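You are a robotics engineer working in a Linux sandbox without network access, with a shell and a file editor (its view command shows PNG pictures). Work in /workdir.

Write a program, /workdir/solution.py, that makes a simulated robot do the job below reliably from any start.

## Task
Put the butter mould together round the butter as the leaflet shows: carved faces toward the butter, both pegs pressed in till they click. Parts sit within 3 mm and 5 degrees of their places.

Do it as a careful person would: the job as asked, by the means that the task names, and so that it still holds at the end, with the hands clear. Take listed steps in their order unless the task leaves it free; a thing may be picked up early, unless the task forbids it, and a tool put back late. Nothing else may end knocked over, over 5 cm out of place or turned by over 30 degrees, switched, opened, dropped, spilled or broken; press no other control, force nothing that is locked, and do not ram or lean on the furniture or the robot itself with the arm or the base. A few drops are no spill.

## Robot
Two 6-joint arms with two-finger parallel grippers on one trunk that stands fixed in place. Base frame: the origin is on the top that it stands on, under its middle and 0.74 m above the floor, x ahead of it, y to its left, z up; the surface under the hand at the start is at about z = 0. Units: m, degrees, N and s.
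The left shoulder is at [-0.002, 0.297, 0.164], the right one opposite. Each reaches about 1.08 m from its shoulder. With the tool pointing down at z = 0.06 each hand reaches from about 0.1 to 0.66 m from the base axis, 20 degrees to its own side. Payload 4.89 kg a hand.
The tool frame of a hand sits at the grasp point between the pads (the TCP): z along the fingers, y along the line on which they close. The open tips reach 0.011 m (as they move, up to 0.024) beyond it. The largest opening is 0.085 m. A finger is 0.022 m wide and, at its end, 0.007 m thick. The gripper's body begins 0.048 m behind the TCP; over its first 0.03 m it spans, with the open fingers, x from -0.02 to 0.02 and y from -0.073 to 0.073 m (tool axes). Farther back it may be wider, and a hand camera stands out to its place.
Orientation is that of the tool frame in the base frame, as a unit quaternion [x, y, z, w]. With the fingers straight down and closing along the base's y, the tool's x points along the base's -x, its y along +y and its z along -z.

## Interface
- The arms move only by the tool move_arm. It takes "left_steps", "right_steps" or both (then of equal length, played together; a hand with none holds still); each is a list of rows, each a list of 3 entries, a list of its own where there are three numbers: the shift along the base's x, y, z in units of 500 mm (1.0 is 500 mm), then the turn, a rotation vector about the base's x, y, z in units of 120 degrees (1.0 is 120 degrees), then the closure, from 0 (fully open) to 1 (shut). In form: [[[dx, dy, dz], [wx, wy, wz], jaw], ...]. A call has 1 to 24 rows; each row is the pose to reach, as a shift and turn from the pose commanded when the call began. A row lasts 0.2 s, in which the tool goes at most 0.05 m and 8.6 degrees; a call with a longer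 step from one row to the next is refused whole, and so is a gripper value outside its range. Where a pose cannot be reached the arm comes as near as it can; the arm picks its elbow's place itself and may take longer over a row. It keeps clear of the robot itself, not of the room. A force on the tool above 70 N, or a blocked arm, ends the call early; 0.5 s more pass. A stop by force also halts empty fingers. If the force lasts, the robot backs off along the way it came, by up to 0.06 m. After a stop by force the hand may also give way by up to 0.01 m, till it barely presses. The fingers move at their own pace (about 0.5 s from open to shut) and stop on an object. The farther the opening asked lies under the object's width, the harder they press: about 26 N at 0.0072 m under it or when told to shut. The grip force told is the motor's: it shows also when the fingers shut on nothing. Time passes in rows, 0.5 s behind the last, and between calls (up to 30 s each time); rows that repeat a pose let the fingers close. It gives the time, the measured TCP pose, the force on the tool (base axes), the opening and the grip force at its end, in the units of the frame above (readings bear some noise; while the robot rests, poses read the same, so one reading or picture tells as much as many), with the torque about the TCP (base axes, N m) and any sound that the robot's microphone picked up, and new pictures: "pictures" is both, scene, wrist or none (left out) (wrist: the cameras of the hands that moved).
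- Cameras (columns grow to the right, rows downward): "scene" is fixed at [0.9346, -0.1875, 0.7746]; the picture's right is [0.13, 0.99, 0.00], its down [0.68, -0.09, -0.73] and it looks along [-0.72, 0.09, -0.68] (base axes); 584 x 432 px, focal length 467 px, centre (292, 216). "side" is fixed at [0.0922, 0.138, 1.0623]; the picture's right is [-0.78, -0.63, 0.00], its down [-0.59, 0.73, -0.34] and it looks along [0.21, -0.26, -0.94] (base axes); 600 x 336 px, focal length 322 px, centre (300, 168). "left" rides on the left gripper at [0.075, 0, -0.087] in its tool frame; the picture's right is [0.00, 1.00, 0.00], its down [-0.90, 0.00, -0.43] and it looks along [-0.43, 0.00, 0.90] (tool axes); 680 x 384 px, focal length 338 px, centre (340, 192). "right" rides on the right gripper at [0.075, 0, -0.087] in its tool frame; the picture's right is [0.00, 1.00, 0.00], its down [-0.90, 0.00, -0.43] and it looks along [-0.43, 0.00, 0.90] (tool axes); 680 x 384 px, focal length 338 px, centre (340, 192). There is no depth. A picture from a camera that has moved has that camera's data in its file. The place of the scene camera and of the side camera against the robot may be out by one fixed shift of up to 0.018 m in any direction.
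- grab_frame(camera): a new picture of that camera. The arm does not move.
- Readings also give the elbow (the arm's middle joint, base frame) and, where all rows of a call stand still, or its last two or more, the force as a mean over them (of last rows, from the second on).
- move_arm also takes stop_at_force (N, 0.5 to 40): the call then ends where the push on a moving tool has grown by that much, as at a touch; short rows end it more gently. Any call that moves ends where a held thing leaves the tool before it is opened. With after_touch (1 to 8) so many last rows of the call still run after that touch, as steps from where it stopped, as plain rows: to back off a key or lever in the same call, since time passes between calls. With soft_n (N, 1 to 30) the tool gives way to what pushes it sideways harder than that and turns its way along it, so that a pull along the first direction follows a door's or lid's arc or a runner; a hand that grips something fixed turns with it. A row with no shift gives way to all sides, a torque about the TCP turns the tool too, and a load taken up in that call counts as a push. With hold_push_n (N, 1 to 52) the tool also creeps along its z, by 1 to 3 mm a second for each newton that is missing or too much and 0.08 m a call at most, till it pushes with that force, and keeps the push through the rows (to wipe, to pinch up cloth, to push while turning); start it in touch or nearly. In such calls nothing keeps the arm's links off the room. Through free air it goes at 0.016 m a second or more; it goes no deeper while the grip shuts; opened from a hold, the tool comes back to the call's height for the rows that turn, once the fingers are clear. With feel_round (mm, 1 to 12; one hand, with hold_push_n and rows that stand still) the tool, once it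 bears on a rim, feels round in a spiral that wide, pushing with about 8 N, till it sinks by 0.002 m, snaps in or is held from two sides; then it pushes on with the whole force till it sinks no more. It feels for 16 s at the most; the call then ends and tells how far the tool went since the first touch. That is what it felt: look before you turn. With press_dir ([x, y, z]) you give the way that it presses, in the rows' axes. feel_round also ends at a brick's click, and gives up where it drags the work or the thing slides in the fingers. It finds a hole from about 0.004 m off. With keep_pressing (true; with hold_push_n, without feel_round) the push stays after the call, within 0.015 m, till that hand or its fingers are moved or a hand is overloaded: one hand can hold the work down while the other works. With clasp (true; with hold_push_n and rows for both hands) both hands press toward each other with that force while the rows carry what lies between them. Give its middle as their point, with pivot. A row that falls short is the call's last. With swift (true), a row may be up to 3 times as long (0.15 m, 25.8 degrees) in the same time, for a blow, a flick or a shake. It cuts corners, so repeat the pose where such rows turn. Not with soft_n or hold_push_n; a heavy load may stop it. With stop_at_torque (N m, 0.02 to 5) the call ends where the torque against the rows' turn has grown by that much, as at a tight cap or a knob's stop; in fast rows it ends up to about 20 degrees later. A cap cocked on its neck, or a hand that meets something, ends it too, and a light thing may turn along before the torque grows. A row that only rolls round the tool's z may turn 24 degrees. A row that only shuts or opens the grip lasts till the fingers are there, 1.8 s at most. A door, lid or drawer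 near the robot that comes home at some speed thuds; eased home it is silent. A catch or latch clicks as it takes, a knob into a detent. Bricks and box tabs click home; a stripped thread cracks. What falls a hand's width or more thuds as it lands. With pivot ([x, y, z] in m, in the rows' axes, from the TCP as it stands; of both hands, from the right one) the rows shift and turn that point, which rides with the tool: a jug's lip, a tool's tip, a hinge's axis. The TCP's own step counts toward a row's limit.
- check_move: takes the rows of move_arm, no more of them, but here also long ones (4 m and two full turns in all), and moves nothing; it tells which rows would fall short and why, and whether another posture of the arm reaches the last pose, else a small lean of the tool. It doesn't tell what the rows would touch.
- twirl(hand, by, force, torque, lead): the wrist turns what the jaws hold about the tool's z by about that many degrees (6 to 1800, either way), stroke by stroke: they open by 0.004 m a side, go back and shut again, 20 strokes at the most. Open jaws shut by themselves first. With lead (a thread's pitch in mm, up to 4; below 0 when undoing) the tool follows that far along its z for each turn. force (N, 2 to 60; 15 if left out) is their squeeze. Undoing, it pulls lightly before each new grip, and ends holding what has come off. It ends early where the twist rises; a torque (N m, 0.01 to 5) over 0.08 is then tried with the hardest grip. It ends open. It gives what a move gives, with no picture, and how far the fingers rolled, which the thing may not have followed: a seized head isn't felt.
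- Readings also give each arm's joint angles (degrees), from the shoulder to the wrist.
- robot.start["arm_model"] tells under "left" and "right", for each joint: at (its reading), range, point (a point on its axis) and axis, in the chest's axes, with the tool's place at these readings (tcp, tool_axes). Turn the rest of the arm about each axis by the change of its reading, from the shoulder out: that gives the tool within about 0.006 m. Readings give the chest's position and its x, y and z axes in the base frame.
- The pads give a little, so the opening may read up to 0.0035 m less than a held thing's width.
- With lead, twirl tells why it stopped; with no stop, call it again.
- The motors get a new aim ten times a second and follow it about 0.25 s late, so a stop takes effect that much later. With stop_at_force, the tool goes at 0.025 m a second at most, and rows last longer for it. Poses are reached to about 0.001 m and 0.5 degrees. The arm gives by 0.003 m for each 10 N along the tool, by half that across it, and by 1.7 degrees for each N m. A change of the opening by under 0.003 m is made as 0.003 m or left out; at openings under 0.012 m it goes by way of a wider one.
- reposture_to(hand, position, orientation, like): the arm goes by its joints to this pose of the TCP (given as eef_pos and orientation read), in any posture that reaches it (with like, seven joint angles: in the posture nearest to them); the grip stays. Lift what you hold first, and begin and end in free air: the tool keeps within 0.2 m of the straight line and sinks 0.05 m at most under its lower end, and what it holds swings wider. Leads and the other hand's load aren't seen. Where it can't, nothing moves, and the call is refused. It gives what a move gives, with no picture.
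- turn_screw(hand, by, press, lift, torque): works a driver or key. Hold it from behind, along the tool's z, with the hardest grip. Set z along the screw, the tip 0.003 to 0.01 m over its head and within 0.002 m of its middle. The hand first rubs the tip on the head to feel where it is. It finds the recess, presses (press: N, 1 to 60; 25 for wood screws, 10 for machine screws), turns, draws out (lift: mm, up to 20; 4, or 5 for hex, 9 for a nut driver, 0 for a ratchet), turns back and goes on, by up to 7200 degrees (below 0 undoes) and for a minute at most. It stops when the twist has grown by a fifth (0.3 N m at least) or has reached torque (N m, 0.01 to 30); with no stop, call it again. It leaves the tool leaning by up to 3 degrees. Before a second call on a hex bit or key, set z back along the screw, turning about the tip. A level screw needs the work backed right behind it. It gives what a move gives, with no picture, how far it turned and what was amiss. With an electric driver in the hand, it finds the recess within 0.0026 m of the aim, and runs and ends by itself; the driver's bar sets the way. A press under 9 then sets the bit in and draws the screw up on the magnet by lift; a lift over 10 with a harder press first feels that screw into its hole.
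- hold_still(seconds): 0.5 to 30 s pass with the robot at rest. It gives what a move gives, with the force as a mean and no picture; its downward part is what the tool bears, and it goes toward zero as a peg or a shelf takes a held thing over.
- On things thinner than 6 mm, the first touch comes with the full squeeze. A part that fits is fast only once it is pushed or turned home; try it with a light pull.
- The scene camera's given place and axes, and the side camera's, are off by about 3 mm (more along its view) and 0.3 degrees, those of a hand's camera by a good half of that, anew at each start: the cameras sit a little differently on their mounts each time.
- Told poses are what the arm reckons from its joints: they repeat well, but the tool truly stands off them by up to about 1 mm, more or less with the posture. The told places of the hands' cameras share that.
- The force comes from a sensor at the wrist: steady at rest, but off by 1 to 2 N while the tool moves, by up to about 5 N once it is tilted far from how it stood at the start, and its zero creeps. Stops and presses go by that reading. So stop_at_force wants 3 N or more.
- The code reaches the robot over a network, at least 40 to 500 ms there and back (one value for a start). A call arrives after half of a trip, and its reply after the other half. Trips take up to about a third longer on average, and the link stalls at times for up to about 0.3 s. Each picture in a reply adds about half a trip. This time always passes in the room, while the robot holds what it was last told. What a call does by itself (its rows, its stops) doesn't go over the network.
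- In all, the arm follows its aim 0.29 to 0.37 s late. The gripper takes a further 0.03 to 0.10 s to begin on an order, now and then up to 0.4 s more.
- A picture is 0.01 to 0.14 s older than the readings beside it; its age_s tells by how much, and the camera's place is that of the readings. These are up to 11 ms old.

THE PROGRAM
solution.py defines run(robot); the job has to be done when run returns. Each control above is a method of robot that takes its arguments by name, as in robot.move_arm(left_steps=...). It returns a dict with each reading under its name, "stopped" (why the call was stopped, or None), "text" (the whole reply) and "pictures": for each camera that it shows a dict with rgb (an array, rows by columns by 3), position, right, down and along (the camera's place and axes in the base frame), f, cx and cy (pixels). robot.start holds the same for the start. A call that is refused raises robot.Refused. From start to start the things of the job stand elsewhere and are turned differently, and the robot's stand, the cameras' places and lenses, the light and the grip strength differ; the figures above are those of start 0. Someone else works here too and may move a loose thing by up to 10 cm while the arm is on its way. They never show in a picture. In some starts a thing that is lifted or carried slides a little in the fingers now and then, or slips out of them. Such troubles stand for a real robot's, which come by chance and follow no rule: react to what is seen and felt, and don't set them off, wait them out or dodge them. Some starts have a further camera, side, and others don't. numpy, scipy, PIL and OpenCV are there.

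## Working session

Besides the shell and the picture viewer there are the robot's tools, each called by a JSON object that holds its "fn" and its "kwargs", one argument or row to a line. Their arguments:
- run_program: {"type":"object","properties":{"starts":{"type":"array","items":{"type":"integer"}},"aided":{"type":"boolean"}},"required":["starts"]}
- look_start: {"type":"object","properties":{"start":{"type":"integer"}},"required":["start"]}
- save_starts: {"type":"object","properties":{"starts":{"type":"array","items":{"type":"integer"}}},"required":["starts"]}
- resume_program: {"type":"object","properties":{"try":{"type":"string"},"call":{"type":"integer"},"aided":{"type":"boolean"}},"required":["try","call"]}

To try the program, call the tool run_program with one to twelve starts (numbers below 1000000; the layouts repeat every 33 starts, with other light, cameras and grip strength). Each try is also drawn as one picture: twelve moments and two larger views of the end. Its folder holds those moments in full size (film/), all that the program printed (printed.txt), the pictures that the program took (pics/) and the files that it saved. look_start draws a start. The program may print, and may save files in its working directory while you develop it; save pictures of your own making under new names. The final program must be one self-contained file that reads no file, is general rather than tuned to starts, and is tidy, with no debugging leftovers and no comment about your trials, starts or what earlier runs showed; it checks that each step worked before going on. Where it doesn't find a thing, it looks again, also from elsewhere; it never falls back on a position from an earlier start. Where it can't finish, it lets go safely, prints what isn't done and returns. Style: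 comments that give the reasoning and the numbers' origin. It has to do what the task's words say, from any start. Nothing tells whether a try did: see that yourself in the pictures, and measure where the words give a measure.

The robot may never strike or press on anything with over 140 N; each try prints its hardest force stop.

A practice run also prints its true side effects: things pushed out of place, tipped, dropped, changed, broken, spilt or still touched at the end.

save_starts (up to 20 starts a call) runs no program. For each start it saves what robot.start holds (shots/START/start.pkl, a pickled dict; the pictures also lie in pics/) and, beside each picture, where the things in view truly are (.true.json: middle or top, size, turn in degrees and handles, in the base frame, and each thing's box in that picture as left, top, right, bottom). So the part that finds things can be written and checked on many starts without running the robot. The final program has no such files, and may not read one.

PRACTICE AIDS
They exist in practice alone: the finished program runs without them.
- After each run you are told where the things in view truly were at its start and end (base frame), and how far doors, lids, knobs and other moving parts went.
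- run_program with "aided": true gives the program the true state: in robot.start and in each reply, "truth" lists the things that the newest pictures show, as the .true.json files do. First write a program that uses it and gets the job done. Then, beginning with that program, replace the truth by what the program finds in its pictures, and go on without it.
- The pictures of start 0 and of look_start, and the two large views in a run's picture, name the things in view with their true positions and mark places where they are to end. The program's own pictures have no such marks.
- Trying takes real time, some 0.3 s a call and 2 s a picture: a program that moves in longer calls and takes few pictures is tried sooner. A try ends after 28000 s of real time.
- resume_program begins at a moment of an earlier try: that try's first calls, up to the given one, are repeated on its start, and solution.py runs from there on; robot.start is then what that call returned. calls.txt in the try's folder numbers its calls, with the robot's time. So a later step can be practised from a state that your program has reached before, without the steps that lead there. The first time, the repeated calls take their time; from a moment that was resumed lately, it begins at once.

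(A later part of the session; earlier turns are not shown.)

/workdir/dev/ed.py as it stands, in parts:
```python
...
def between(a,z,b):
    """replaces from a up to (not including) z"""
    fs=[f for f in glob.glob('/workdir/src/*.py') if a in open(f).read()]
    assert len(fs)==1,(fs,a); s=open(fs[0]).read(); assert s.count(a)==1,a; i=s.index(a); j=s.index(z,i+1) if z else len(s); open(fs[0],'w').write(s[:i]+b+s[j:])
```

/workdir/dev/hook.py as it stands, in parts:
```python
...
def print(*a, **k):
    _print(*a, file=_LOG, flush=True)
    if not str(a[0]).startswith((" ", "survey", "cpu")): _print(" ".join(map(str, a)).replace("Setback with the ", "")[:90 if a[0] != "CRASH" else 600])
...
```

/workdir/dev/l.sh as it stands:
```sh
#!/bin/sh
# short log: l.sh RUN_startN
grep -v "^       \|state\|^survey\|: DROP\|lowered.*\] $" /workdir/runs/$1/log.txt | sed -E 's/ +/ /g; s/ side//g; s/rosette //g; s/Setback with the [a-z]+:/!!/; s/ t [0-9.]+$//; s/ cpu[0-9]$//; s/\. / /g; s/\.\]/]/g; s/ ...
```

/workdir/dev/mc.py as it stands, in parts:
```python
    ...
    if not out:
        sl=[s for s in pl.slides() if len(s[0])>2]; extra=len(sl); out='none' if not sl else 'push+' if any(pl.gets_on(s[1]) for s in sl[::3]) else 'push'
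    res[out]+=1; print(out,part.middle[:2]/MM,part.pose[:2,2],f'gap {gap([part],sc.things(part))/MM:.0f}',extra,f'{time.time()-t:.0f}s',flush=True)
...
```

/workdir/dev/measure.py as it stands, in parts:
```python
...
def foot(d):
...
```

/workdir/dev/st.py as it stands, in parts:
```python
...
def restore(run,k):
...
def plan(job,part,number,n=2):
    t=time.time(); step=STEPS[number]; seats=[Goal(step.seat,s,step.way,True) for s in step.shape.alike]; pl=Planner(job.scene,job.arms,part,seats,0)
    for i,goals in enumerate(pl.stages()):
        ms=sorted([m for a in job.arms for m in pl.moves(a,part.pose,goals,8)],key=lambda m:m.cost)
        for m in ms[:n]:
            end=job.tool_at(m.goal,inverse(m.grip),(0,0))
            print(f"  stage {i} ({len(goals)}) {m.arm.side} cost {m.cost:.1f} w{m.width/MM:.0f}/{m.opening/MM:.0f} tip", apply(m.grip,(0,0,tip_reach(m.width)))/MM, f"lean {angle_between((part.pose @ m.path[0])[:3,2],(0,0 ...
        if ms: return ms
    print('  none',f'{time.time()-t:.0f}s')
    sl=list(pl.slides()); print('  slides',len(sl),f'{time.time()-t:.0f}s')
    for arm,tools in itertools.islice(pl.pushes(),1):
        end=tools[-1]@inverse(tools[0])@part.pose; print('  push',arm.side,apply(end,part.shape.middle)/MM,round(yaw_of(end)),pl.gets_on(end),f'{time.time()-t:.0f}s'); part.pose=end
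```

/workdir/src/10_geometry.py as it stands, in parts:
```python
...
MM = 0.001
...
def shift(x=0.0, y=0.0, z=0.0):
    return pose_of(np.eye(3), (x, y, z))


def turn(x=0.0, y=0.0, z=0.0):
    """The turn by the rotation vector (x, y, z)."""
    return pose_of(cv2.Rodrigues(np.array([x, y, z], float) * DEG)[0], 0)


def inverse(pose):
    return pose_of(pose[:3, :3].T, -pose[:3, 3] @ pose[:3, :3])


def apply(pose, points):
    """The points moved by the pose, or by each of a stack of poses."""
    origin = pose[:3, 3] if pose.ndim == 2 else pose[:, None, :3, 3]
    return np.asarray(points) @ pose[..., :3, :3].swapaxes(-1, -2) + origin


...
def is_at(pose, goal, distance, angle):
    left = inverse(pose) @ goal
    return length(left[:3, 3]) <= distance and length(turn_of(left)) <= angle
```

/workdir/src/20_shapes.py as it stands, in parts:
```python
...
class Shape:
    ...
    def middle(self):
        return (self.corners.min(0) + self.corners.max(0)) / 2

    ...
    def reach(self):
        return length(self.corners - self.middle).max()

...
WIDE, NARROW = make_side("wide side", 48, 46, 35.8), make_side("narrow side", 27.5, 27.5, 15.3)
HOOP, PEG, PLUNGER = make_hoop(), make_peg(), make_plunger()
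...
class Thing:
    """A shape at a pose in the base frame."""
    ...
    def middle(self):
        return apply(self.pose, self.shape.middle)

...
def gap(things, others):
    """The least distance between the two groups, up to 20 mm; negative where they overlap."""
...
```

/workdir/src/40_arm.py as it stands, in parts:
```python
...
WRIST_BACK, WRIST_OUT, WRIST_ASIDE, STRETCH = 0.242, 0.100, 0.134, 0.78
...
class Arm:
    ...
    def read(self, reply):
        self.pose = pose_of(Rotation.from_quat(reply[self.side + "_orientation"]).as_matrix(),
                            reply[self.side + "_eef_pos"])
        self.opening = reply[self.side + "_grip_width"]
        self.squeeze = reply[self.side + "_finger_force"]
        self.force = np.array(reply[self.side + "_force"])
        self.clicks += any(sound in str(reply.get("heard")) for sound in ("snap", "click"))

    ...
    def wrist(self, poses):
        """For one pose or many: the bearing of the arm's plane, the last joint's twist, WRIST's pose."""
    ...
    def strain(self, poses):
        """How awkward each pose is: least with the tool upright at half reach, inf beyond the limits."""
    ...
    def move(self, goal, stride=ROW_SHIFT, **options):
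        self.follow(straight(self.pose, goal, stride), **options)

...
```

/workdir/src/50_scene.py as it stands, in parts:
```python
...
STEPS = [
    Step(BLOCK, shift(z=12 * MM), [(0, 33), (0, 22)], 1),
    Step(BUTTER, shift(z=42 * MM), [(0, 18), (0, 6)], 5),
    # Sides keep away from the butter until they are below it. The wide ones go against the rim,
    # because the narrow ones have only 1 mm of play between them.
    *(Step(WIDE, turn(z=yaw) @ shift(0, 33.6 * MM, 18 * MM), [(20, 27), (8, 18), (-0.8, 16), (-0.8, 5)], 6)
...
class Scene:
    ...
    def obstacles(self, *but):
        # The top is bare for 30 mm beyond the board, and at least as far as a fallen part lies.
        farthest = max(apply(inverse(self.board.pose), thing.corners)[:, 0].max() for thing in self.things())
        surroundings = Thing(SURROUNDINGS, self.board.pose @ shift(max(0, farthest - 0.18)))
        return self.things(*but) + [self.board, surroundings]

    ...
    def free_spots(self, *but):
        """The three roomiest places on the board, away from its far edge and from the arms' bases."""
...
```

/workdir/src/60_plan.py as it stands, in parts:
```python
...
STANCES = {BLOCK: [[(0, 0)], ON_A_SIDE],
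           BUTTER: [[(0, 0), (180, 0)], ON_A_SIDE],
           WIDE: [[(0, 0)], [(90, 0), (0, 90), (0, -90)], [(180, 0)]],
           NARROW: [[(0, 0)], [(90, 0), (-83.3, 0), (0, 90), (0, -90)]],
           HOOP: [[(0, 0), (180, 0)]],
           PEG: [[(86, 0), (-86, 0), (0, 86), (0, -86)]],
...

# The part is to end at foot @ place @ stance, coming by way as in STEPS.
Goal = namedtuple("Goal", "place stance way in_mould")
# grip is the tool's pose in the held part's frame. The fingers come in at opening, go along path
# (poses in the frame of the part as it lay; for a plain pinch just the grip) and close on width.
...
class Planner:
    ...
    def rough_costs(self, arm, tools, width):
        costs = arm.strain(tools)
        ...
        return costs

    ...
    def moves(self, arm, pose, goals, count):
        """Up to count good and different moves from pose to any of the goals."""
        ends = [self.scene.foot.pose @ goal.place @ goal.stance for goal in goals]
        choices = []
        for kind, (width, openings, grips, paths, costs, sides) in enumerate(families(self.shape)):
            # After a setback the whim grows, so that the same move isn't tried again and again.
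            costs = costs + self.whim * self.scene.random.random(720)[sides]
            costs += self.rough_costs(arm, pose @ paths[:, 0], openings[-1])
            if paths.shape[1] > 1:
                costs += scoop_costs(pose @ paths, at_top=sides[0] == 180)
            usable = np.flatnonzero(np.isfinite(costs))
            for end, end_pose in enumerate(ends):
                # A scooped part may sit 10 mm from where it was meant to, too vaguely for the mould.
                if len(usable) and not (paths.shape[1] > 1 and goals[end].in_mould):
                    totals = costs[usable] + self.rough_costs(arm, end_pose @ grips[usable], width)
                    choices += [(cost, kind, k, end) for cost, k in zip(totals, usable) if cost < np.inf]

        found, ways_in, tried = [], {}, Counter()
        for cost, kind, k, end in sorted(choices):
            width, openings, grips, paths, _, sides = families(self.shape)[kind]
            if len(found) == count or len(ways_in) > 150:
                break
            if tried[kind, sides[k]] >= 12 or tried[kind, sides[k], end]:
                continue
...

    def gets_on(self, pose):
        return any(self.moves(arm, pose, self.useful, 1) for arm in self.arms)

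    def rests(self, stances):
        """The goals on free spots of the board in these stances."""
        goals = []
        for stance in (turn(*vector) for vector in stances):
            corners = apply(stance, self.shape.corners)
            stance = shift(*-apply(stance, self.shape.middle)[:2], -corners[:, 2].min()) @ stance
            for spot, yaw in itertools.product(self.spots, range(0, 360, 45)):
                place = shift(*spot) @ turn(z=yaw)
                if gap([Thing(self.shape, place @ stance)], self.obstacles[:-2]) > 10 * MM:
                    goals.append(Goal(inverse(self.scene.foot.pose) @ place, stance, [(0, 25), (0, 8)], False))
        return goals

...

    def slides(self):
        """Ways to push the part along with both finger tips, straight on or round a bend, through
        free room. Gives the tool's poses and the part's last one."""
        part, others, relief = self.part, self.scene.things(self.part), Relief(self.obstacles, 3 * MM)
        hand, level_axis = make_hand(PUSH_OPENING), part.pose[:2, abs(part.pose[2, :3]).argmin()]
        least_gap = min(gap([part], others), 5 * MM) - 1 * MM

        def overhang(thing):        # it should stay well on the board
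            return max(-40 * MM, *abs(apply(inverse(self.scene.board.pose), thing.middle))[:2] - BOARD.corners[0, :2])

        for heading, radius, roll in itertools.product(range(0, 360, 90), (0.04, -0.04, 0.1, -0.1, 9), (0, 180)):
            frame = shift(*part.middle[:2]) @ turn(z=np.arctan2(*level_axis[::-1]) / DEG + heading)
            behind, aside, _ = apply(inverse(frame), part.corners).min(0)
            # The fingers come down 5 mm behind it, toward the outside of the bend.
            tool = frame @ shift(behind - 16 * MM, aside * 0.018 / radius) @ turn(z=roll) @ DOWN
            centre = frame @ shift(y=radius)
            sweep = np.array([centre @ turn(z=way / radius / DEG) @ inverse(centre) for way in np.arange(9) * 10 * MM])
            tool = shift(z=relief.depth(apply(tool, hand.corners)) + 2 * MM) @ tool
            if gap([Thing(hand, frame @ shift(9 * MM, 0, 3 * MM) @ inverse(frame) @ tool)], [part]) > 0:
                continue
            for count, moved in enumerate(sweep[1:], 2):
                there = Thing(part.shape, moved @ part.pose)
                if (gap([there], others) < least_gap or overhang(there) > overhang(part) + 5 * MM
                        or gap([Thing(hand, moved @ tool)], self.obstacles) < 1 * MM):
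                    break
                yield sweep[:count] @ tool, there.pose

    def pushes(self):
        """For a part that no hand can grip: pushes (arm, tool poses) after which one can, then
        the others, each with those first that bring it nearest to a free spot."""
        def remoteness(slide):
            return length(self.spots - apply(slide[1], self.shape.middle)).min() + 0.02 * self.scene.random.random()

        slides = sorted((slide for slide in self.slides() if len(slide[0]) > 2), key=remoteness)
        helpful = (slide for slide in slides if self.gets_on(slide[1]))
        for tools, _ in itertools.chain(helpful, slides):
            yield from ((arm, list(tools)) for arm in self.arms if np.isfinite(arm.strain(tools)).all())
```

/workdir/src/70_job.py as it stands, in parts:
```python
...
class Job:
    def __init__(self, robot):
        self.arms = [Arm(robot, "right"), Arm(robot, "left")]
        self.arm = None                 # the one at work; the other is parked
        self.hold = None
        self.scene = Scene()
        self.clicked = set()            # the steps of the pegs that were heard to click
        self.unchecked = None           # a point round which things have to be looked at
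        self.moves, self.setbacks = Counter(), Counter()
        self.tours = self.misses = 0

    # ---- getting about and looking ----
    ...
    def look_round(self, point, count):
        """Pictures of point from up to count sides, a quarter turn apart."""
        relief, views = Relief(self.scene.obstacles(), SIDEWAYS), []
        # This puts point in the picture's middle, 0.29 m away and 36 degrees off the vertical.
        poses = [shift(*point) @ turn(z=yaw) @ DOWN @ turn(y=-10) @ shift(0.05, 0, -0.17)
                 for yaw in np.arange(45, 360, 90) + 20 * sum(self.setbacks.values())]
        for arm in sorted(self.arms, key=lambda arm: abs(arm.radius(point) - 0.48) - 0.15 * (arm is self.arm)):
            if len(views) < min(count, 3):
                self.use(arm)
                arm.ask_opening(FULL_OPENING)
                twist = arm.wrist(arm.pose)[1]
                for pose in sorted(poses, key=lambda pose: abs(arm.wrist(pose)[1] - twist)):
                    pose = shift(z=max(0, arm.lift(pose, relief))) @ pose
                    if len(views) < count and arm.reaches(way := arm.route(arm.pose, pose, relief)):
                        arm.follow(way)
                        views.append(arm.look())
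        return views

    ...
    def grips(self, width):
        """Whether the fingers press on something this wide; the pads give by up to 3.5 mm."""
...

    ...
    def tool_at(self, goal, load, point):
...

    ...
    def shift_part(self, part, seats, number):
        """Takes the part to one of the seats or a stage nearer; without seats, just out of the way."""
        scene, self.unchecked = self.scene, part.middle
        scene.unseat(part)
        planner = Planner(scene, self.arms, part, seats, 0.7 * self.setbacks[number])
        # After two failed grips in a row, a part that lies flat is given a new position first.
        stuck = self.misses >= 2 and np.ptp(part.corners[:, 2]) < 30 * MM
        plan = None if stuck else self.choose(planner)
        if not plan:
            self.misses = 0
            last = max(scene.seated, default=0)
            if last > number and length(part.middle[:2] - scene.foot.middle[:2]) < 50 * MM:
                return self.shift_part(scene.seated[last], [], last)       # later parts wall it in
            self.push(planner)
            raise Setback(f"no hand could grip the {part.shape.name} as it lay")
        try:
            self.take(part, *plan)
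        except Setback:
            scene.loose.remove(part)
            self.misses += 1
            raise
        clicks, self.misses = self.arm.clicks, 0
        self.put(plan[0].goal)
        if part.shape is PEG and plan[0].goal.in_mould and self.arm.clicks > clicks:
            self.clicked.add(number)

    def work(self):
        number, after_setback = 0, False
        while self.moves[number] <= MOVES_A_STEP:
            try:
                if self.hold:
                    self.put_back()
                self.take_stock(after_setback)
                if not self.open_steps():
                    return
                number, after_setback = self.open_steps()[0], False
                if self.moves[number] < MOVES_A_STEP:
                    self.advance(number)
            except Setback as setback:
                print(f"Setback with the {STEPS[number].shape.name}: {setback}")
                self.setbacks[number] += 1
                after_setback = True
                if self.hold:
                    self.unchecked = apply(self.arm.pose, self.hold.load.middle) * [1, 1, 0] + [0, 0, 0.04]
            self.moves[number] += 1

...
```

```bash
cd /workdir && for s in 22 23 29 30; do echo == $s; dev/l.sh 024_start$s 120 | grep -v "found\|lowered\|heard" ; done
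```

```text
== 22
 PLAN s0 block left cost 4.3 w55/73 tip [0 0 17] lean 14>0 seat
 REPLY left {'stopped': 'ng left the tool'} [243.7 -163.3 89.3] [1 0.5 0.6] 45.6
 !! stopped in row 7 (left hand): the held thing left the tool
 DROP butter 2 13 [246.5 -297.2 66.8]
 DROP wide 3 14 [441.1 46.9 136 ]
 DROP wide 12 32 [335.3 24.9 136.6]
 DROP narrow 12 17 [376.4 -155.1 233.5]
 !! the wide is not where it was put
 PLAN s21 narrow right cost 9.7 w55/73 tip [0 6.4 51.9] lean 35>22 rest [298.6 34.9] up [0 -1 0.1]
 PLAN s23 wide left cost 13.1 w10/28 tip [-9.2 0 9.1] lean 47>45 rest [231.6 -82.2] up [1 0 0] cpu11
 !! the wide is not where it was put
 PLAN s26 wide left cost 12.5 w10/28 tip [9.2 0 80.9] lean 45>45 seat
 PLAN s28 narrow right cost 12.3 w55/73 tip [0 2.1 55.8] lean 38>45 rest [288.1 24.5] up [0 0 1]
 DROP narrow 11 17 [383.1 -264.1 153.4]
 REPLY right {'stopped': 'ng left the tool'} [409.8 -331.9 136 ] [0.4 -0.5 0.4] 0.0
 !! stopped in row 7 (right hand): the held thing left the tool
 PLAN s34 peg right cost 11.7 w22/40 tip [-0 -2.1 83.8] lean 40>41 rest [251.1 35 ] up [0 1 0.1]
 PLAN s36 narrow left cost 13.9 w31/49 tip [0 15.7 48.3] lean 27>30 seat
 !! the narrow is not where it was seen
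 PLAN s38 narrow left cost 16.3 w31/49 tip [0 15.7 48.3] lean 40>30 seat
 DROP peg 13 16 [347.5 -247.7 230 ]
 PLAN s44 peg right cost 17.6 w22/40 tip [-0 -1.7 92 ] lean 26>60 seat
 PLAN s47 peg right cost 16.4 w22/40 tip [-0.5 2 88.1] lean 42>45 seat
 DROP peg 47 48 [335.7 -43.8 225.5]
 DROP plunger 7 14 [261.9 -78.9 182.7]
 PLAN s52 plunger left cost 3.3 w30/48 tip [-0 -2.1 40.3] lean 2>15 seat
The mould is put together.
cpu 374
== 23
 DROP block 7 12 [296.4 -188 94.2]
 PLAN s2 block left cost 15.1 w75/85 tip [-0 -5.7 16.5] lean 45>45 rest [329.6 8.6] up [0 0 1]
 DROP butter 14 18 [330.4 -182 110.4]
 REPLY left {'stopped': 'ng left the tool'} [282.8 -298.6 161.9] [-0.3 -0.1 -1.8] 50.0
 !! stopped in row 7 (left hand): the held thing left the tool
 DROP wide 14 14 [403.3 -136.1 156.7]
 PLAN s12 wide right cost 18.7 w10/36 tip [-28.8 -0 80 ] lean 52>0 SCOOP rest [352.3 -2.2] up [-1 0 0] cpu10
 !! the wide is not where it was seen
 PLAN s14 wide right cost 19.2 w10/36 tip [-28.8 -0 80 ] lean 52>0 SCOOP rest [352.3 -2.2] up [-1 0 0] cpu11
 PLAN s16 wide left cost 12.5 w10/28 tip [9.2 0 80.9] lean 45>45 seat
 DROP wide 8 30 [344.7 65 142.6]
 PLAN s20 wide right cost 18.4 w72/85 tip [0 11.3 45.3] lean 29>60 rest [359.6 46.5] up [0 0 1]
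 DROP narrow 14 17 [362.6 -122.7 233.1]
 PLAN s26 wide right cost 4.0 w10/28 tip [0 0 75] lean 15>0 seat
 PLAN s28 narrow left cost 21.7 w31/49 tip [0 11.3 45.3] lean 29>60 seat
 !! the fingers met something on their way to the narrow
 PLAN s30 narrow left cost 21.7 w31/49 tip [0 11.3 45.3] lean 30>60 seat
 !! the fingers met something on their way to the narrow
 PUSH True [189.1 -147.8 82.5]
 !! no hand could grip the narrow as it lay
 PLAN s33 narrow right cost 9.0 w31/38 tip [-0 6 55] lean 0>0 rest [369.6 24.6] up [0 1 0] cpu30
 PLAN s35 narrow right cost 18.0 w31/49 tip [0 13.7 46.5] lean 45>45 seat
 DROP narrow 6 17 [417.6 -348.6 136.7]
 PLAN s39 narrow right cost 7.2 w55/73 tip [0 7.7 67.1] lean 9>22 rest [374.8 24.6] up [0 -1 0.1] cpu28
 PLAN s41 narrow left cost 16.0 w55/73 tip [-0 -3.5 54.4] lean 45>45 rest [345.1 39.1] up [0 0 1]
 !! the narrow is not where it was put
 PLAN s44 narrow right cost 20.5 w55/73 tip [0 4.4 11.7] lean 44>60 rest [359.6 40.3] up [0 0 1]
 DROP hoop 12 18 [290.3 4.6 160.3]
 PLAN s50 hoop right cost 7.6 w28/46 tip [75.9 0 2.3] lean 40>15 rest [157.5 134.5] up [0 0 1]
 PLAN s52 narrow left cost 5.3 w10/28 tip [0 0 78] lean 7>0 seat
 DROP peg 11 12 [349.9 -214 230.4]
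 PLAN s58 peg right cost 7.2 w22/40 tip [-0 -2.1 85.3] lean 13>15 seat
 !! the peg is not where it was seen
 DROP peg 21 23 [348.7 -76.5 243.8]
 PLAN s63 peg left cost 17.1 w22/40 tip [-0 -6.8 94.8] lean 25>60 seat
 DROP plunger 9 15 [284.5 -82 198.8]
 PLAN s68 plunger left cost 16.8 w30/48 tip [0 6.9 44 ] lean 44>60 seat
The mould is put together.
cpu 391
== 29
 DROP block 3 11 [238.2 -161.2 73 ]
 !! the block is not where it was seen
 PLAN s6 butter left cost 4.6 w52/70 tip [1.3 0 21.2] lean 16>15 seat
 REPLY left {'stopped': 'ng left the tool'} [295.6 -150.6 109.4] [-0.1 -0.3 0.3] 49.6
 !! stopped in row 11 (left hand): the held thing left the tool
 REPLY right {'stopped': 'ng left the tool'} [254.6 -209 51 ] [-0.8 0 -0.4] 52.5
 DROP wide 9 14 [418.2 -12.6 155.2]
 DROP wide 10 32 [340 94.6 136.5]
 DROP narrow 7 17 [411.1 -184.6 214.7]
 PLAN s20 narrow right cost 17.0 w55/62 tip [0 6.9 61 ] lean 30>60 rest [372.6 74.4] up [0 0 1]
 REPLY right {'stopped': 'ng left the tool'} [519.7 -204.6 83.7] [-1.5 0.7 -0.6] 44.0
 !! stopped in row 5 (right hand): the held thing left the tool
 PLAN s22 narrow right cost 17.4 w55/62 tip [0 6.9 61 ] lean 30>60 rest [372.6 74.4] up [0 0 1]
 !! the fingers met something on their way to the narrow
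 PLAN s24 narrow right cost 8.2 w55/73 tip [0 5 20] lean 8>7 rest [332.5 74.4] up [0 -1 0.1] cpu30
 PLAN s26 narrow right cost 13.2 w55/73 tip [0 2.1 55.8] lean 38>45 rest [369.9 84.9] up [0 0 1]
 DROP narrow 6 17 [418 -298.5 136.4]
 PLAN s32 peg right cost 11.9 w22/40 tip [-0 -2.1 83.8] lean 40>41 rest [311.9 74.4] up [0 1 0.1]
 PLAN s34 narrow left cost 7.2 w10/28 tip [-12 0 78] lean 26>0 rest [232.2 -62.5] up [-1 0 0] cpu22
 !! the narrow is not where it was seen
 PLAN s36 narrow right cost 20.8 w31/49 tip [0 13.7 46.5] lean 52>45 seat
 DROP hoop 19 20 [349.4 -8 163.1]
 PLAN s40 wide left cost 3.9 w10/28 tip [0 0 75] lean 15>0 seat
 PLAN s42 hoop right cost 6.4 w28/46 tip [78 0 18] lean 39>0 seat
 DROP peg 9 12 [348 -190.6 229.5]
 PLAN s49 peg right cost 13.2 w22/40 tip [-0 -3.5 89.5] lean 40>45 seat
 DROP peg 16 32 [324.9 26 225.3]
 PLAN s51 peg left cost 17.1 w22/40 tip [-0 -1.7 92 ] lean 25>60 seat
 DROP plunger 9 14 [289.6 -61.1 198 ]
 PLAN s56 plunger left cost 20.0 w30/48 tip [6.9 0 44 ] lean 55>60 seat
The mould is put together.
cpu 318
== 30
 PLAN s0 block left cost 5.1 w55/73 tip [2.1 0 17.3] lean 14>15 seat
 PLAN s2 butter right cost 3.3 w52/70 tip [0 0 18] lean 13>0 seat
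 DROP wide 8 14 [422 -44.1 138 ]
 DROP wide 25 32 [303.3 -104.3 214.7]
 PLAN s10 wide left cost 20.2 w10/36 tip [22 -0 70.8] lean 36>0 SCOOP rest [343.7 7.4] up [0 0 1]
 DROP narrow 10 17 [390 -186.3 233.1]
 PLAN s16 narrow right cost 21.5 w31/49 tip [0 11.3 45.3] lean 30>60 seat
 DROP narrow 9 17 [396.6 -296.7 136.7]
 DROP peg 6 12 [343.6 -275.6 170.4]
 PLAN s29 peg left cost 7.3 w22/40 tip [-0 -6.4 99.9] lean 18>19 rest [229.9 -94.4] up [0 1 0.1] cpu32
 DROP peg 37 37 [229.4 -94.3 64.7]
 PLAN s31 peg left cost 16.6 w22/40 tip [-0.5 2 88.1] lean 43>45 seat
The mould is put together.
cpu 199
```

```bash
cd /workdir && cat > /tmp/t1.py <<'E'
exec(open('/workdir/dev/st.py').read())
job=restore('024_start26',8)
sc=job.scene
part=min([p for p in sc.loose if p.shape is WIDE],key=lambda p:p.middle[2])
print([s/MM for s in sc.free_spots(part)])
ms=plan(job,part,2,8)
for m in ms:
    end=job.tool_at(m.goal,inverse(m.grip),(0,0)); b,t,f=m.arm.wrist(end)
    print(m.arm.side,end[:3,3]/MM,end[:3,2],'wrist',f[:3,3]/MM,'j4',(f@[-WRIST_OUT,WRIST_ASIDE,0,1])[:3]/MM,(f@[-WRIST_OUT,0,0,1])[:3]/MM,round(b),round(t))
E
timeout 550 python /tmp/t1.py; cat dev/reach.py | head -60; cat runs/02*/log.txt | grep -o "check [0-9]* [a-z]* .*(row [0-9]*: [^;]*" | sed -E 's/check [0-9]* ([a-z]*) .*\(row [0-9]*:/\1/' | sort | uniq -c
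```

```text
[array([ 229.3, -363.9,   12. ]), array([ 229.5, -203.9,   12. ]), array([229.8, -13.9,  12. ])]
  stage 0 (1) left cost 17.9 w72/85 tip [ 0.  11.3 45.3] lean 30>60 [0. 0. 1.]  1s
left [ 291.8 -133.9   83. ] [ 0.9 -0.  -0.5] wrist [  82.3 -133.8  204.1] j4 [185.7  -9.9 160.3] [ 57.1 -47.5 160.3] -74 60
def _lab(self):
    rng = np.random.default_rng(1); out = []; relief = Relief([Thing(BOARD, shift(.32, -.135, .06))], SIDEWAYS)
    for arm in self.arms:
        self.use(arm); arm.follow(arm.across(arm.pose, shift(.35, -.135, .25) @ DOWN)); n = 0
        while n < 450:
            a, l = rng.uniform(0, 7), rng.choice([0, 15, 30, 45, 45, 58])
            pose = shift(rng.uniform(.12, .52), rng.uniform(-.52, .25), .03) @ turn(l * np.cos(a), l * np.sin(a)) @ turn(z=rng.uniform(0, 360)) @ DOWN
            if not np.isfinite(arm.strain(pose[None])): continue
            n += 1; way = arm.route(arm.pose, pose, relief); way = way[::-(len(way) // 23 + 1)][::-1]
            try: t = arm.robot._r.check_move(**arm.steps(way))["text"]
            except arm.robot.Refused as e: t = "fall short REFUSED" + str(e)
            out.append((arm.side, pose, len(way), t))
    _pk.dump(out, open("reach.pkl", "wb"))
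Job.work = _lab
      2 left joint 6 at its end 
     13 left the arm would meet the other arm
     19 left the arm would meet the robot's body
      9 right joint 6 at its end 
     63 right the arm would meet the other arm
     17 right the arm would meet the robot's body
```

```bash
cd /workdir && ls runs/*/reach.pkl; cat > /tmp/t2.py <<'E'
exec(open('/workdir/dev/st.py').read())
job=restore('024_start26',8)
A={a.side:a for a in job.arms}
for f in glob.glob('/workdir/runs/*/reach.pkl'):
    D=pickle.load(open(f,'rb')); print(f,len(D))
    rows=[]
    for side,pose,n,t in D:
        a=A[side]
        if not np.isfinite(a.strain(pose[None])): continue
        b,tw,fr=a.wrist(pose)
        kind='ok' if 'fall short' not in t else 'body' if 'body' in t else 'other' if 'other arm' in t else 'x'
        p=[(fr@q)[:3]/MM for q in ([0,0,0,1],[-WRIST_OUT,0,0,1],[-WRIST_OUT,WRIST_ASIDE,0,1])]
        rows.append((side,kind,p,pose,t,n))
    print(Counter((r[0],r[1]) for r in rows))
    for side,kind,p,pose,t,n in rows:
        if kind!='ok': print(side,kind,pose[:2,3]/MM,*[x.round() for x in p],n,t[t.find('row'):][:28])
E
timeout 550 python /tmp/t2.py | cut -c1-170
```

```text
runs/019_start7/reach.pkl
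/workdir/runs/019_start7/reach.pkl 900
Counter({('right', 'ok'): 411, ('left', 'ok'): 390, ('right', 'other'): 14, ('right', 'body'): 11, ('left', 'body'): 1})
right other [175.1 237.5] [346. 222. 201.] [294. 149. 246.] [404.  72. 246.] 18 row 12, 13, 14, 15, 16, 17, 
right other [263.  207.6] [ 93. 186. 201.] [ 68.  96. 165.] [197.  60. 165.] 17 row 10, 11, 12, 13, 14, 15, 
right body [ 235.1 -487.8] [ 284. -687.  158.] [ 268. -637.  243.] [ 140. -676.  243.] 17 row 7, 8, 9, 10, 11, 12, 13,
right other [255.6 193.9] [237. 313. 240.] [200. 231. 283.] [323. 177. 283.] 17 row 10, 11, 12, 13, 14, 15, 
right other [212.7 216.2] [217. 154. 264.] [171.  68. 242.] [289.   4. 242.] 17 row 12, 13 (row 12: the arm 
right other [211.  238.9] [412. 280. 158.] [374. 229. 235.] [481. 149. 235.] 16 row 13, 14, 15, 16 (row 13: 
right body [ 200.2 -507.8] [ 241. -674.  201.] [ 228. -604.  272.] [  96. -627.  272.] 18 row 10, 11, 12, 13, 14, 15, 
right body [ 180.6 -498.1] [ 212. -666.  201.] [ 207. -595.  272.] [  73. -605.  272.] 17 row 9, 10, 11, 12, 13, 14, 1
right body [ 273.2 -499.8] [ 290. -620.  240.] [ 256. -539.  288.] [ 132. -591.  288.] 16 row 9, 10, 11, 12, 13, 14, 1
right body [409.1   9.5] [259. 150. 158.] [209.  69. 188.] [322.  -2. 188.] 14 row 9, 10, 11, 12, 13, 14 (r
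right body [ 254.5 -375.9] [ 348. -519.  201.] [ 298. -469.  271.] [ 203. -563.  271.] 19 row 13, 14, 15, 16, 17, 18, 
right other [171.8 148.6] [172. 211. 264.] [135. 121. 288.] [260.  71. 288.] 18 row 13, 14, 15, 16, 17, 18 (
right other [214.6 103.7] [219. 275. 201.] [190. 208. 269.] [312. 154. 269.] 16 row 11, 12, 13, 14, 15, 16 (
right body [ 291.  -143.5] [111. -46. 158.] [  63. -134.  158.] [ 181. -198.  158.] 13 row 7, 8, 9, 10, 11, 12, 13 
right other [353.1 205.2] [182. 208. 201.] [145. 122. 166.] [269.  69. 166.] 21 row 15, 16, 17, 18, 19, 20, 
right other [148.9  70. ] [217. 227. 201.] [186. 163. 272.] [308. 106. 272.] 16 row 13, 14, 15, 16 (row 13: 
right body [ 174.  -260.7] [ 342. -294.  201.] [ 271. -292.  271.] [ 267. -426.  271.] 15 row 9, 10, 11, 12, 13, 14, 1
right other [206.7 208.5] [223. 269. 264.] [183. 181. 289.] [305. 126. 289.] 17 row 11, 12, 13, 14, 15, 16, 
right other [174.3 184.3] [231. 291. 240.] [196. 212. 289.] [318. 157. 289.] 17 row 9, 10, 11, 12, 13, 14, 1
right body [ 277.5 -429.7] [ 356. -582.  201.] [ 312. -526.  271.] [ 206. -608.  271.] 17 row 8, 9, 10, 11, 12, 13, 14
right other [163.4 154.7] [220. 181. 264.] [175.  95. 285.] [294.  33. 285.] 23 row 18, 19, 20 (row 18: the 
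right other [191.4 239.6] [342. 158. 201.] [281.  80. 217.] [386.  -3. 217.] 17 row 12, 13, 14, 15, 16, 17 (
right other [228.8 245.8] [257. 302. 264.] [215. 215. 290.] [336. 157. 290.] 17 row 10, 11, 12, 13, 14, 15, 
right body [ 132.8 -474.9] [ 156. -679.  158.] [ 164. -625.  242.] [  32. -605.  242.] 17 row 8, 9, 10, 11, 12, 13, 14
right body [ 166.9 -313.1] [ 369. -348.  158.] [ 317. -337.  243.] [ 290. -468.  243.] 20 row 10, 11, 12, 13, 14, 15, 
left body [ 161.7 -311. ] [ 255. -234.  240.] [ 209. -147.  228.] [327. -84. 228.] 15 row 14, 15 (row 14: the arm 
```

```bash
cd /workdir && rm -rf src_bak6 && cp -r src src_bak6 && python - <<'E'
import sys; sys.path.insert(0,'/workdir/dev'); from ed import *
rep('''# The part is to end at foot @ place @ stance, coming by way as in STEPS.
Goal = namedtuple("Goal", "place stance way in_mould")
''','''# The part is to end at foot @ place @ stance, coming by way as in STEPS. onward is the cost of the
# moves that are left to make from there.
Goal = namedtuple("Goal", "place stance way in_mould onward", defaults=[0])
''')
rep('''                    totals = costs[usable] + self.rough_costs(arm, end_pose @ grips[usable], width)
''','''                    totals = self.rough_costs(arm, end_pose @ grips[usable], width)
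                    totals += costs[usable] + goals[end].onward
''')
rep('''    def gets_on(self, pose):
        return any(self.moves(arm, pose, self.useful, 1) for arm in self.arms)
''','''    def onward(self, pose):
        """The cost of getting the part from pose to its seat; inf if no way is known."""
        return min((move.cost for arm in self.arms for move in self.moves(arm, pose, self.useful, 1)),
                   default=np.inf)
''')
between('''    def rests(self, stances):''','''    def slides(self):''','''    def rests(self, stances, only_aside):
        """The goals in these stances on free spots of the board, other than where the part lies."""
        goals = []
        for stance in (turn(*vector) for vector in stances):
            corners = apply(stance, self.shape.corners)
            stance = shift(*-apply(stance, self.shape.middle)[:2], -corners[:, 2].min()) @ stance
            for spot, yaw in itertools.product(self.spots, range(0, 360, 45)):
                place = shift(*spot) @ turn(z=yaw)
                if (gap([Thing(self.shape, place @ stance)], self.obstacles[:-2]) > 10 * MM
                        and not is_at(self.part.pose, place @ stance, 40 * MM, 20)):
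                    goals.append(Goal(inverse(self.scene.foot.pose) @ place, stance, [(0, 25), (0, 8)],
                                      False, 0 if only_aside else self.onward(place @ stance)))
        return [goal for goal in goals if goal.onward < np.inf]

    def stages(self):
        """Lists of goals, best first: the seat, then rests from which a new grip gets the part on."""
        only_aside = not self.useful
        yield self.useful
        for stances in STANCES[self.shape]:
            goals = self.rests(stances, only_aside)
            self.useful = self.useful + goals
            yield goals

''')
rep("if self.gets_on(slide[1]))","if self.onward(slide[1]) < np.inf)")
rep("0.7 * self.setbacks[number])","0.7 * self.moves[number])")
rep("# After a setback the whim grows, so that the same move isn't tried again and again.","# The whim grows from move to move, so that the same one isn't tried again and again.")
rep("""        self.moves, self.setbacks = Counter(), Counter()
        self.tours = self.misses = 0
""","""        self.moves = Counter()          # how many were made for each step
        self.tours = self.misses = self.setbacks = 0
""")
rep("20 * sum(self.setbacks.values())","20 * self.setbacks")
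rep("self.setbacks[number] += 1","self.setbacks += 1")
E
sed -i 's/pl.gets_on(end)/pl.onward(end)/' dev/st.py; sed -i 's/pl.gets_on(s\[1\])/pl.onward(s[1])<np.inf/' dev/mc.py; grep -n "gets_on" -r src dev/*.py
cat > /tmp/t1.py <<'E'
exec(open('/workdir/dev/st.py').read())
for run,k,shape,n in (('024_start26',6,WIDE,2),('024_start22',34,PEG,7),('024_start30',29,PEG,8),('024_start23',39,NARROW,5),('024_start29',34,NARROW,5),('024_start27',6,WIDE,2),('024_start23',33,NARROW,4)):
    job=restore(run,k); sc=job.scene
    part=min([p for p in sc.loose if p.shape is shape],key=lambda p:p.pose[2,2])
    print(run,k,shape.name)
    ms=plan(job,part,n,2)
    for m in ms[:2]: print('     ',round(m.goal.onward,1),(sc.foot.pose@m.goal.place)[:2,3]/MM)
E
timeout 550 python /tmp/t1.py; sed -n 1,140p src/30_vision.py
```

```text
024_start26 6 wide side
  stage 2 (53) left cost 23.7 w72/85 tip [-0.  6. 55.] lean 9>0 [0. 1. 0.]  38s
  stage 2 (53) left cost 23.7 w72/85 tip [-0.  6. 55.] lean 9>0 [0. 1. 0.]  38s
      17.9 [229.8 -13.9]
      17.9 [229.8 -13.9]
024_start22 34 peg
  stage 0 (12) right cost 3.9 w22/40 tip [ 0.  0. 85.] lean 5>0 [0. 0. 1.]  4s
  stage 0 (12) right cost 3.9 w22/40 tip [ 0.  0. 85.] lean 5>0 [0. 0. 1.]  4s
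      0 [ 349.2 -213.4]
      0 [ 349.2 -213.4]
024_start30 29 peg
  stage 0 (12) right cost 15.0 w22/40 tip [-0.9 -3.4 89.5] lean 44>45 [0. 0. 1.]  1s
  stage 0 (12) right cost 15.4 w22/40 tip [-0.9 -3.4 89.5] lean 44>45 [0. 0. 1.]  1s
      0 [349.7 -56. ]
      0 [349.7 -56. ]
024_start23 39 narrow side
  stage 2 (66) right cost 22.6 w55/73 tip [ 0.  8. 45.] lean 24>7 [ 0.  -1.   0.1]  58s
  stage 2 (66) right cost 22.7 w55/73 tip [ 0.   7.7 67.1] lean 9>22 [ 0.  -1.   0.1]  58s
      15.6 [359.6  24.6]
      15.6 [359.6  24.6]
024_start29 34 narrow side
  stage 2 (41) left cost 20.6 w10/28 tip [-12.   0.  78.] lean 26>0 [-1.  0.  0.]  51s
  stage 2 (41) left cost 20.9 w10/28 tip [-12.3   0.   32.9] lean 30>15 [-1.  0.  0.]  51s
      13.1 [ 229.1 -315.5]
      13.1 [ 229.1 -315.5]
024_start27 6 wide side
  stage 2 (49) right cost 30.4 w10/36 tip [28.8 -0.  30. ] lean 56>0 [1. 0. 0.] SCOOP 26s
  stage 2 (49) right cost 30.4 w10/36 tip [28.8 -0.  30. ] lean 56>0 [1. 0. 0.] SCOOP 26s
      11.8 [260.   26.1]
      11.8 [260.   26.1]
024_start23 33 narrow side
  stage 2 (66) left cost 25.9 w31/38 tip [-0.  6. 55.] lean 0>0 [0. 1. 0.]  59s
  stage 2 (66) left cost 26.1 w55/62 tip [-0. -2. 20.] lean 0>0 [0. 1. 0.]  59s
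      17.3 [359.6  24.6]
      17.3 [359.6  24.6]

# ------------------------------------------------------------------------------------------------
# Seeing. Only the hand cameras are used: they come close, and they share the hand's own error.
# ------------------------------------------------------------------------------------------------

WORK_AREA = (0.06, 0.56, -0.66, 0.46)       # x from, to, y from, to: what the hands can get over
# Something else of a part's colour can draw a whole search to it, but not one made patch by patch.
PATCHES = [(x, x + 0.25, y, y + 0.28) for x in (0.06, 0.31) for y in (-0.66, -0.38, -0.1, 0.18)]
# How far off a guess may be, in mm and degrees: of what stands level, and of what may lie anyhow.
LEVEL, ANYHOW = (10, 10, 0.5, 0.5, 0.5, 15), (10, 10, 4, 12, 12, 15)

# In log(value + 14) of an sRGB picture a change of exposure or white balance is a mere offset.
TOE = 14.0
# Each material in the plane (log R/G, log G/B) of a balanced picture, from pixel statistics:
# hue (degrees), spread across it, saturation and its spread, log R and its spread.
MATERIALS = [(DARK, 35, 0.026, 0.25, 0.055, 4.00, 0.26),
             (CHERRY, 29, 0.040, 0.46, 0.080, 4.48, 0.30),
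             (PALE, 61, 0.020, 0.32, 0.070, 4.55, 0.32),        # in the shade
             (PALE, 56, 0.012, 0.25, 0.045, 4.92, 0.16),        # facing the light
             (YELLOW, 79, 0.025, 0.46, 0.060, 4.80, 0.30),
             (RED, 8, 0.040, 0.62, 0.120, 4.46, 0.26),
             (BLUE, -141, 0.030, 0.20, 0.050, 4.08, 0.28),
             (TABLE, 45, 0.015, 0.20, 0.040, 4.88, 0.20),
             (BLACK, 20, 0.040, 0.02, 0.050, 4.00, 0.70)]


def sample(image, pixels):
    """The image's values at these (column, row) positions, interpolated."""
    if not len(pixels):
        return np.zeros(pixels.shape[:-1] + image.shape[2:], np.float32)
    flat = np.asarray(pixels, np.float32).reshape(len(pixels), -1, 2)
    values = cv2.remap(image, flat, None, cv2.INTER_LINEAR, borderMode=cv2.BORDER_REPLICATE)
    return values.reshape(pixels.shape[:-1] + image.shape[2:])


class Camera:
    """What is learnt about one hand camera: its colour balance and its error on the mount."""

    def __init__(self):
        self.gain = np.ones(3, np.float32)
        self.mount = np.eye(4)

    def balance(self, views):
        """The blue board and the wooden top fill the work area; half-way between them lies grey."""
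        x, y = np.mgrid[0.10:0.50:0.005, -0.60:0.40:0.005]
        ground = np.c_[x.ravel(), y.ravel(), np.zeros(x.size)]
        logs = []
        for view in views:
            pixels = view.project(ground)
            logs.append(np.log(sample(view.rgb, pixels[view.shows(pixels)]) + TOE))
        logs = np.vstack(logs)
        warmth = logs[:, 0] - logs[:, 2]
        warm = warmth > np.percentile(warmth, [10, 85]).mean()
        grey = (np.median(logs[~warm], 0) + np.percentile(logs[warm], 62, axis=0)) / 2
        self.gain = (89 / np.exp(grey)).astype(np.float32)


class View:
    """One picture of a hand camera."""

    def __init__(self, picture, camera, tool, opening):
        self.camera, self.tool = camera, tool
        self.rgb = cv2.GaussianBlur(np.asarray(picture["rgb"], np.float32), (0, 0), 0.6)
        self.told = pose_of(np.transpose([picture[axis] for axis in ("right", "down", "along")]),
                            picture["position"])
        self.focal = picture["f"]
        self.centre = np.array([picture["cx"], picture["cy"]]) - 0.5
        self.free = 1 - self.mask([Thing(make_fingers(opening, margin=1), tool)])
        self.free[:3] = self.free[-3:] = self.free[:, :3] = self.free[:, -3:] = 0

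    @property
    def pose(self):
        return self.told @ self.camera.mount

    @property
    def eye(self):
        return self.pose[:3, 3]

    @cached_property
    def tones(self):
        return (self.rgb + TOE) * self.camera.gain

    @cached_property
    def belief(self):
        """For each material, the probability that a pixel shows it."""
        red, green, blue = cv2.split(np.log(cv2.GaussianBlur(self.tones, (0, 0), 0.8)))
        odds = [0.0] * (BLACK + 1)
        for tint, hue, across, saturation, along, light, spread in MATERIALS:
            c, s = float(np.cos(hue * DEG)), float(np.sin(hue * DEG))
            off = (((c * (green - blue) - s * (red - green)) / across) ** 2
                   + ((c * (red - green) + s * (green - blue) - saturation) / along) ** 2
                   + ((red - light) / spread) ** 2)
            odds[tint] += (1 + off / 9) ** -6 / (across * along * spread)       # Student's t
        total = sum(odds) + 0.3             # leaves room for colours that are none of these
        return [each / total for each in odds]

    def project(self, points):
        seen = apply(inverse(self.pose), points)
        return seen[..., :2] / np.maximum(seen[..., 2:], 0.005) * self.focal + self.centre

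    def rays(self, pixels):
        seen = np.c_[(pixels - self.centre) / self.focal, np.ones(len(pixels))]
        return unit(seen @ self.pose[:3, :3].T)

    def shows(self, pixels):
        """Whether these pixels are in the picture and not covered by the fingers."""
        return sample(self.free, pixels) > 0.99

    def mask(self, things):
        covered = np.zeros(self.rgb.shape[:2], np.float32)
        for thing in things:
            for hull in thing.shape.hulls:
                pixels = self.project(apply(thing.pose, hull)).round().astype(np.int32)
                cv2.fillConvexPoly(covered, cv2.convexHull(pixels), 1)
        return covered


def match_edges(thing, view, others, span):
    """Looks for the thing's visible edges within span pixels of where they should be.

    Gives a row for each edge point: the point, pixels across the edge for each metre that the
    point moves, the offset of the edge found, a weight, and whether it is part of the outline.
    """
    eye = view.eye
    points, ways = thing.shape.edges(apply(inverse(thing.pose), eye))
    points, ways = apply(thing.pose, points), ways @ thing.pose[:3, :3].T
    pixels = view.project(points)
    along = unit(view.project(points + 0.1 * MM * ways) - pixels)
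    across = along[:, ::-1] * [-1, 1]
    keep = view.shows(pixels + 2 * across) & view.shows(pixels - 2 * across)
    points, pixels, along, across = points[keep], pixels[keep], along[keep], across[keep]

    # A ray to the point and one to either side tell whether it is hidden, and what meets there.
    probes = np.vstack([pixels, pixels - 1.5 * across, pixels + 1.5 * across])
    depth, index, colour, normal = (a.reshape(3, len(pixels), *a.shape[1:])
                                    for a in cast([thing, *others], eye, view.rays(probes)))
    depth, far = np.minimum(depth, 9.0), length(points - eye)
    outline = colour[1] != colour[2]
    crease = ((normal[1] * normal[2]).sum(1) < 0.8) | (abs(depth[1] - depth[2]) > 5 * MM)
    covered = ((index[1:] > 0) & (depth[1:] < far - 3 * MM)).any(0)
```

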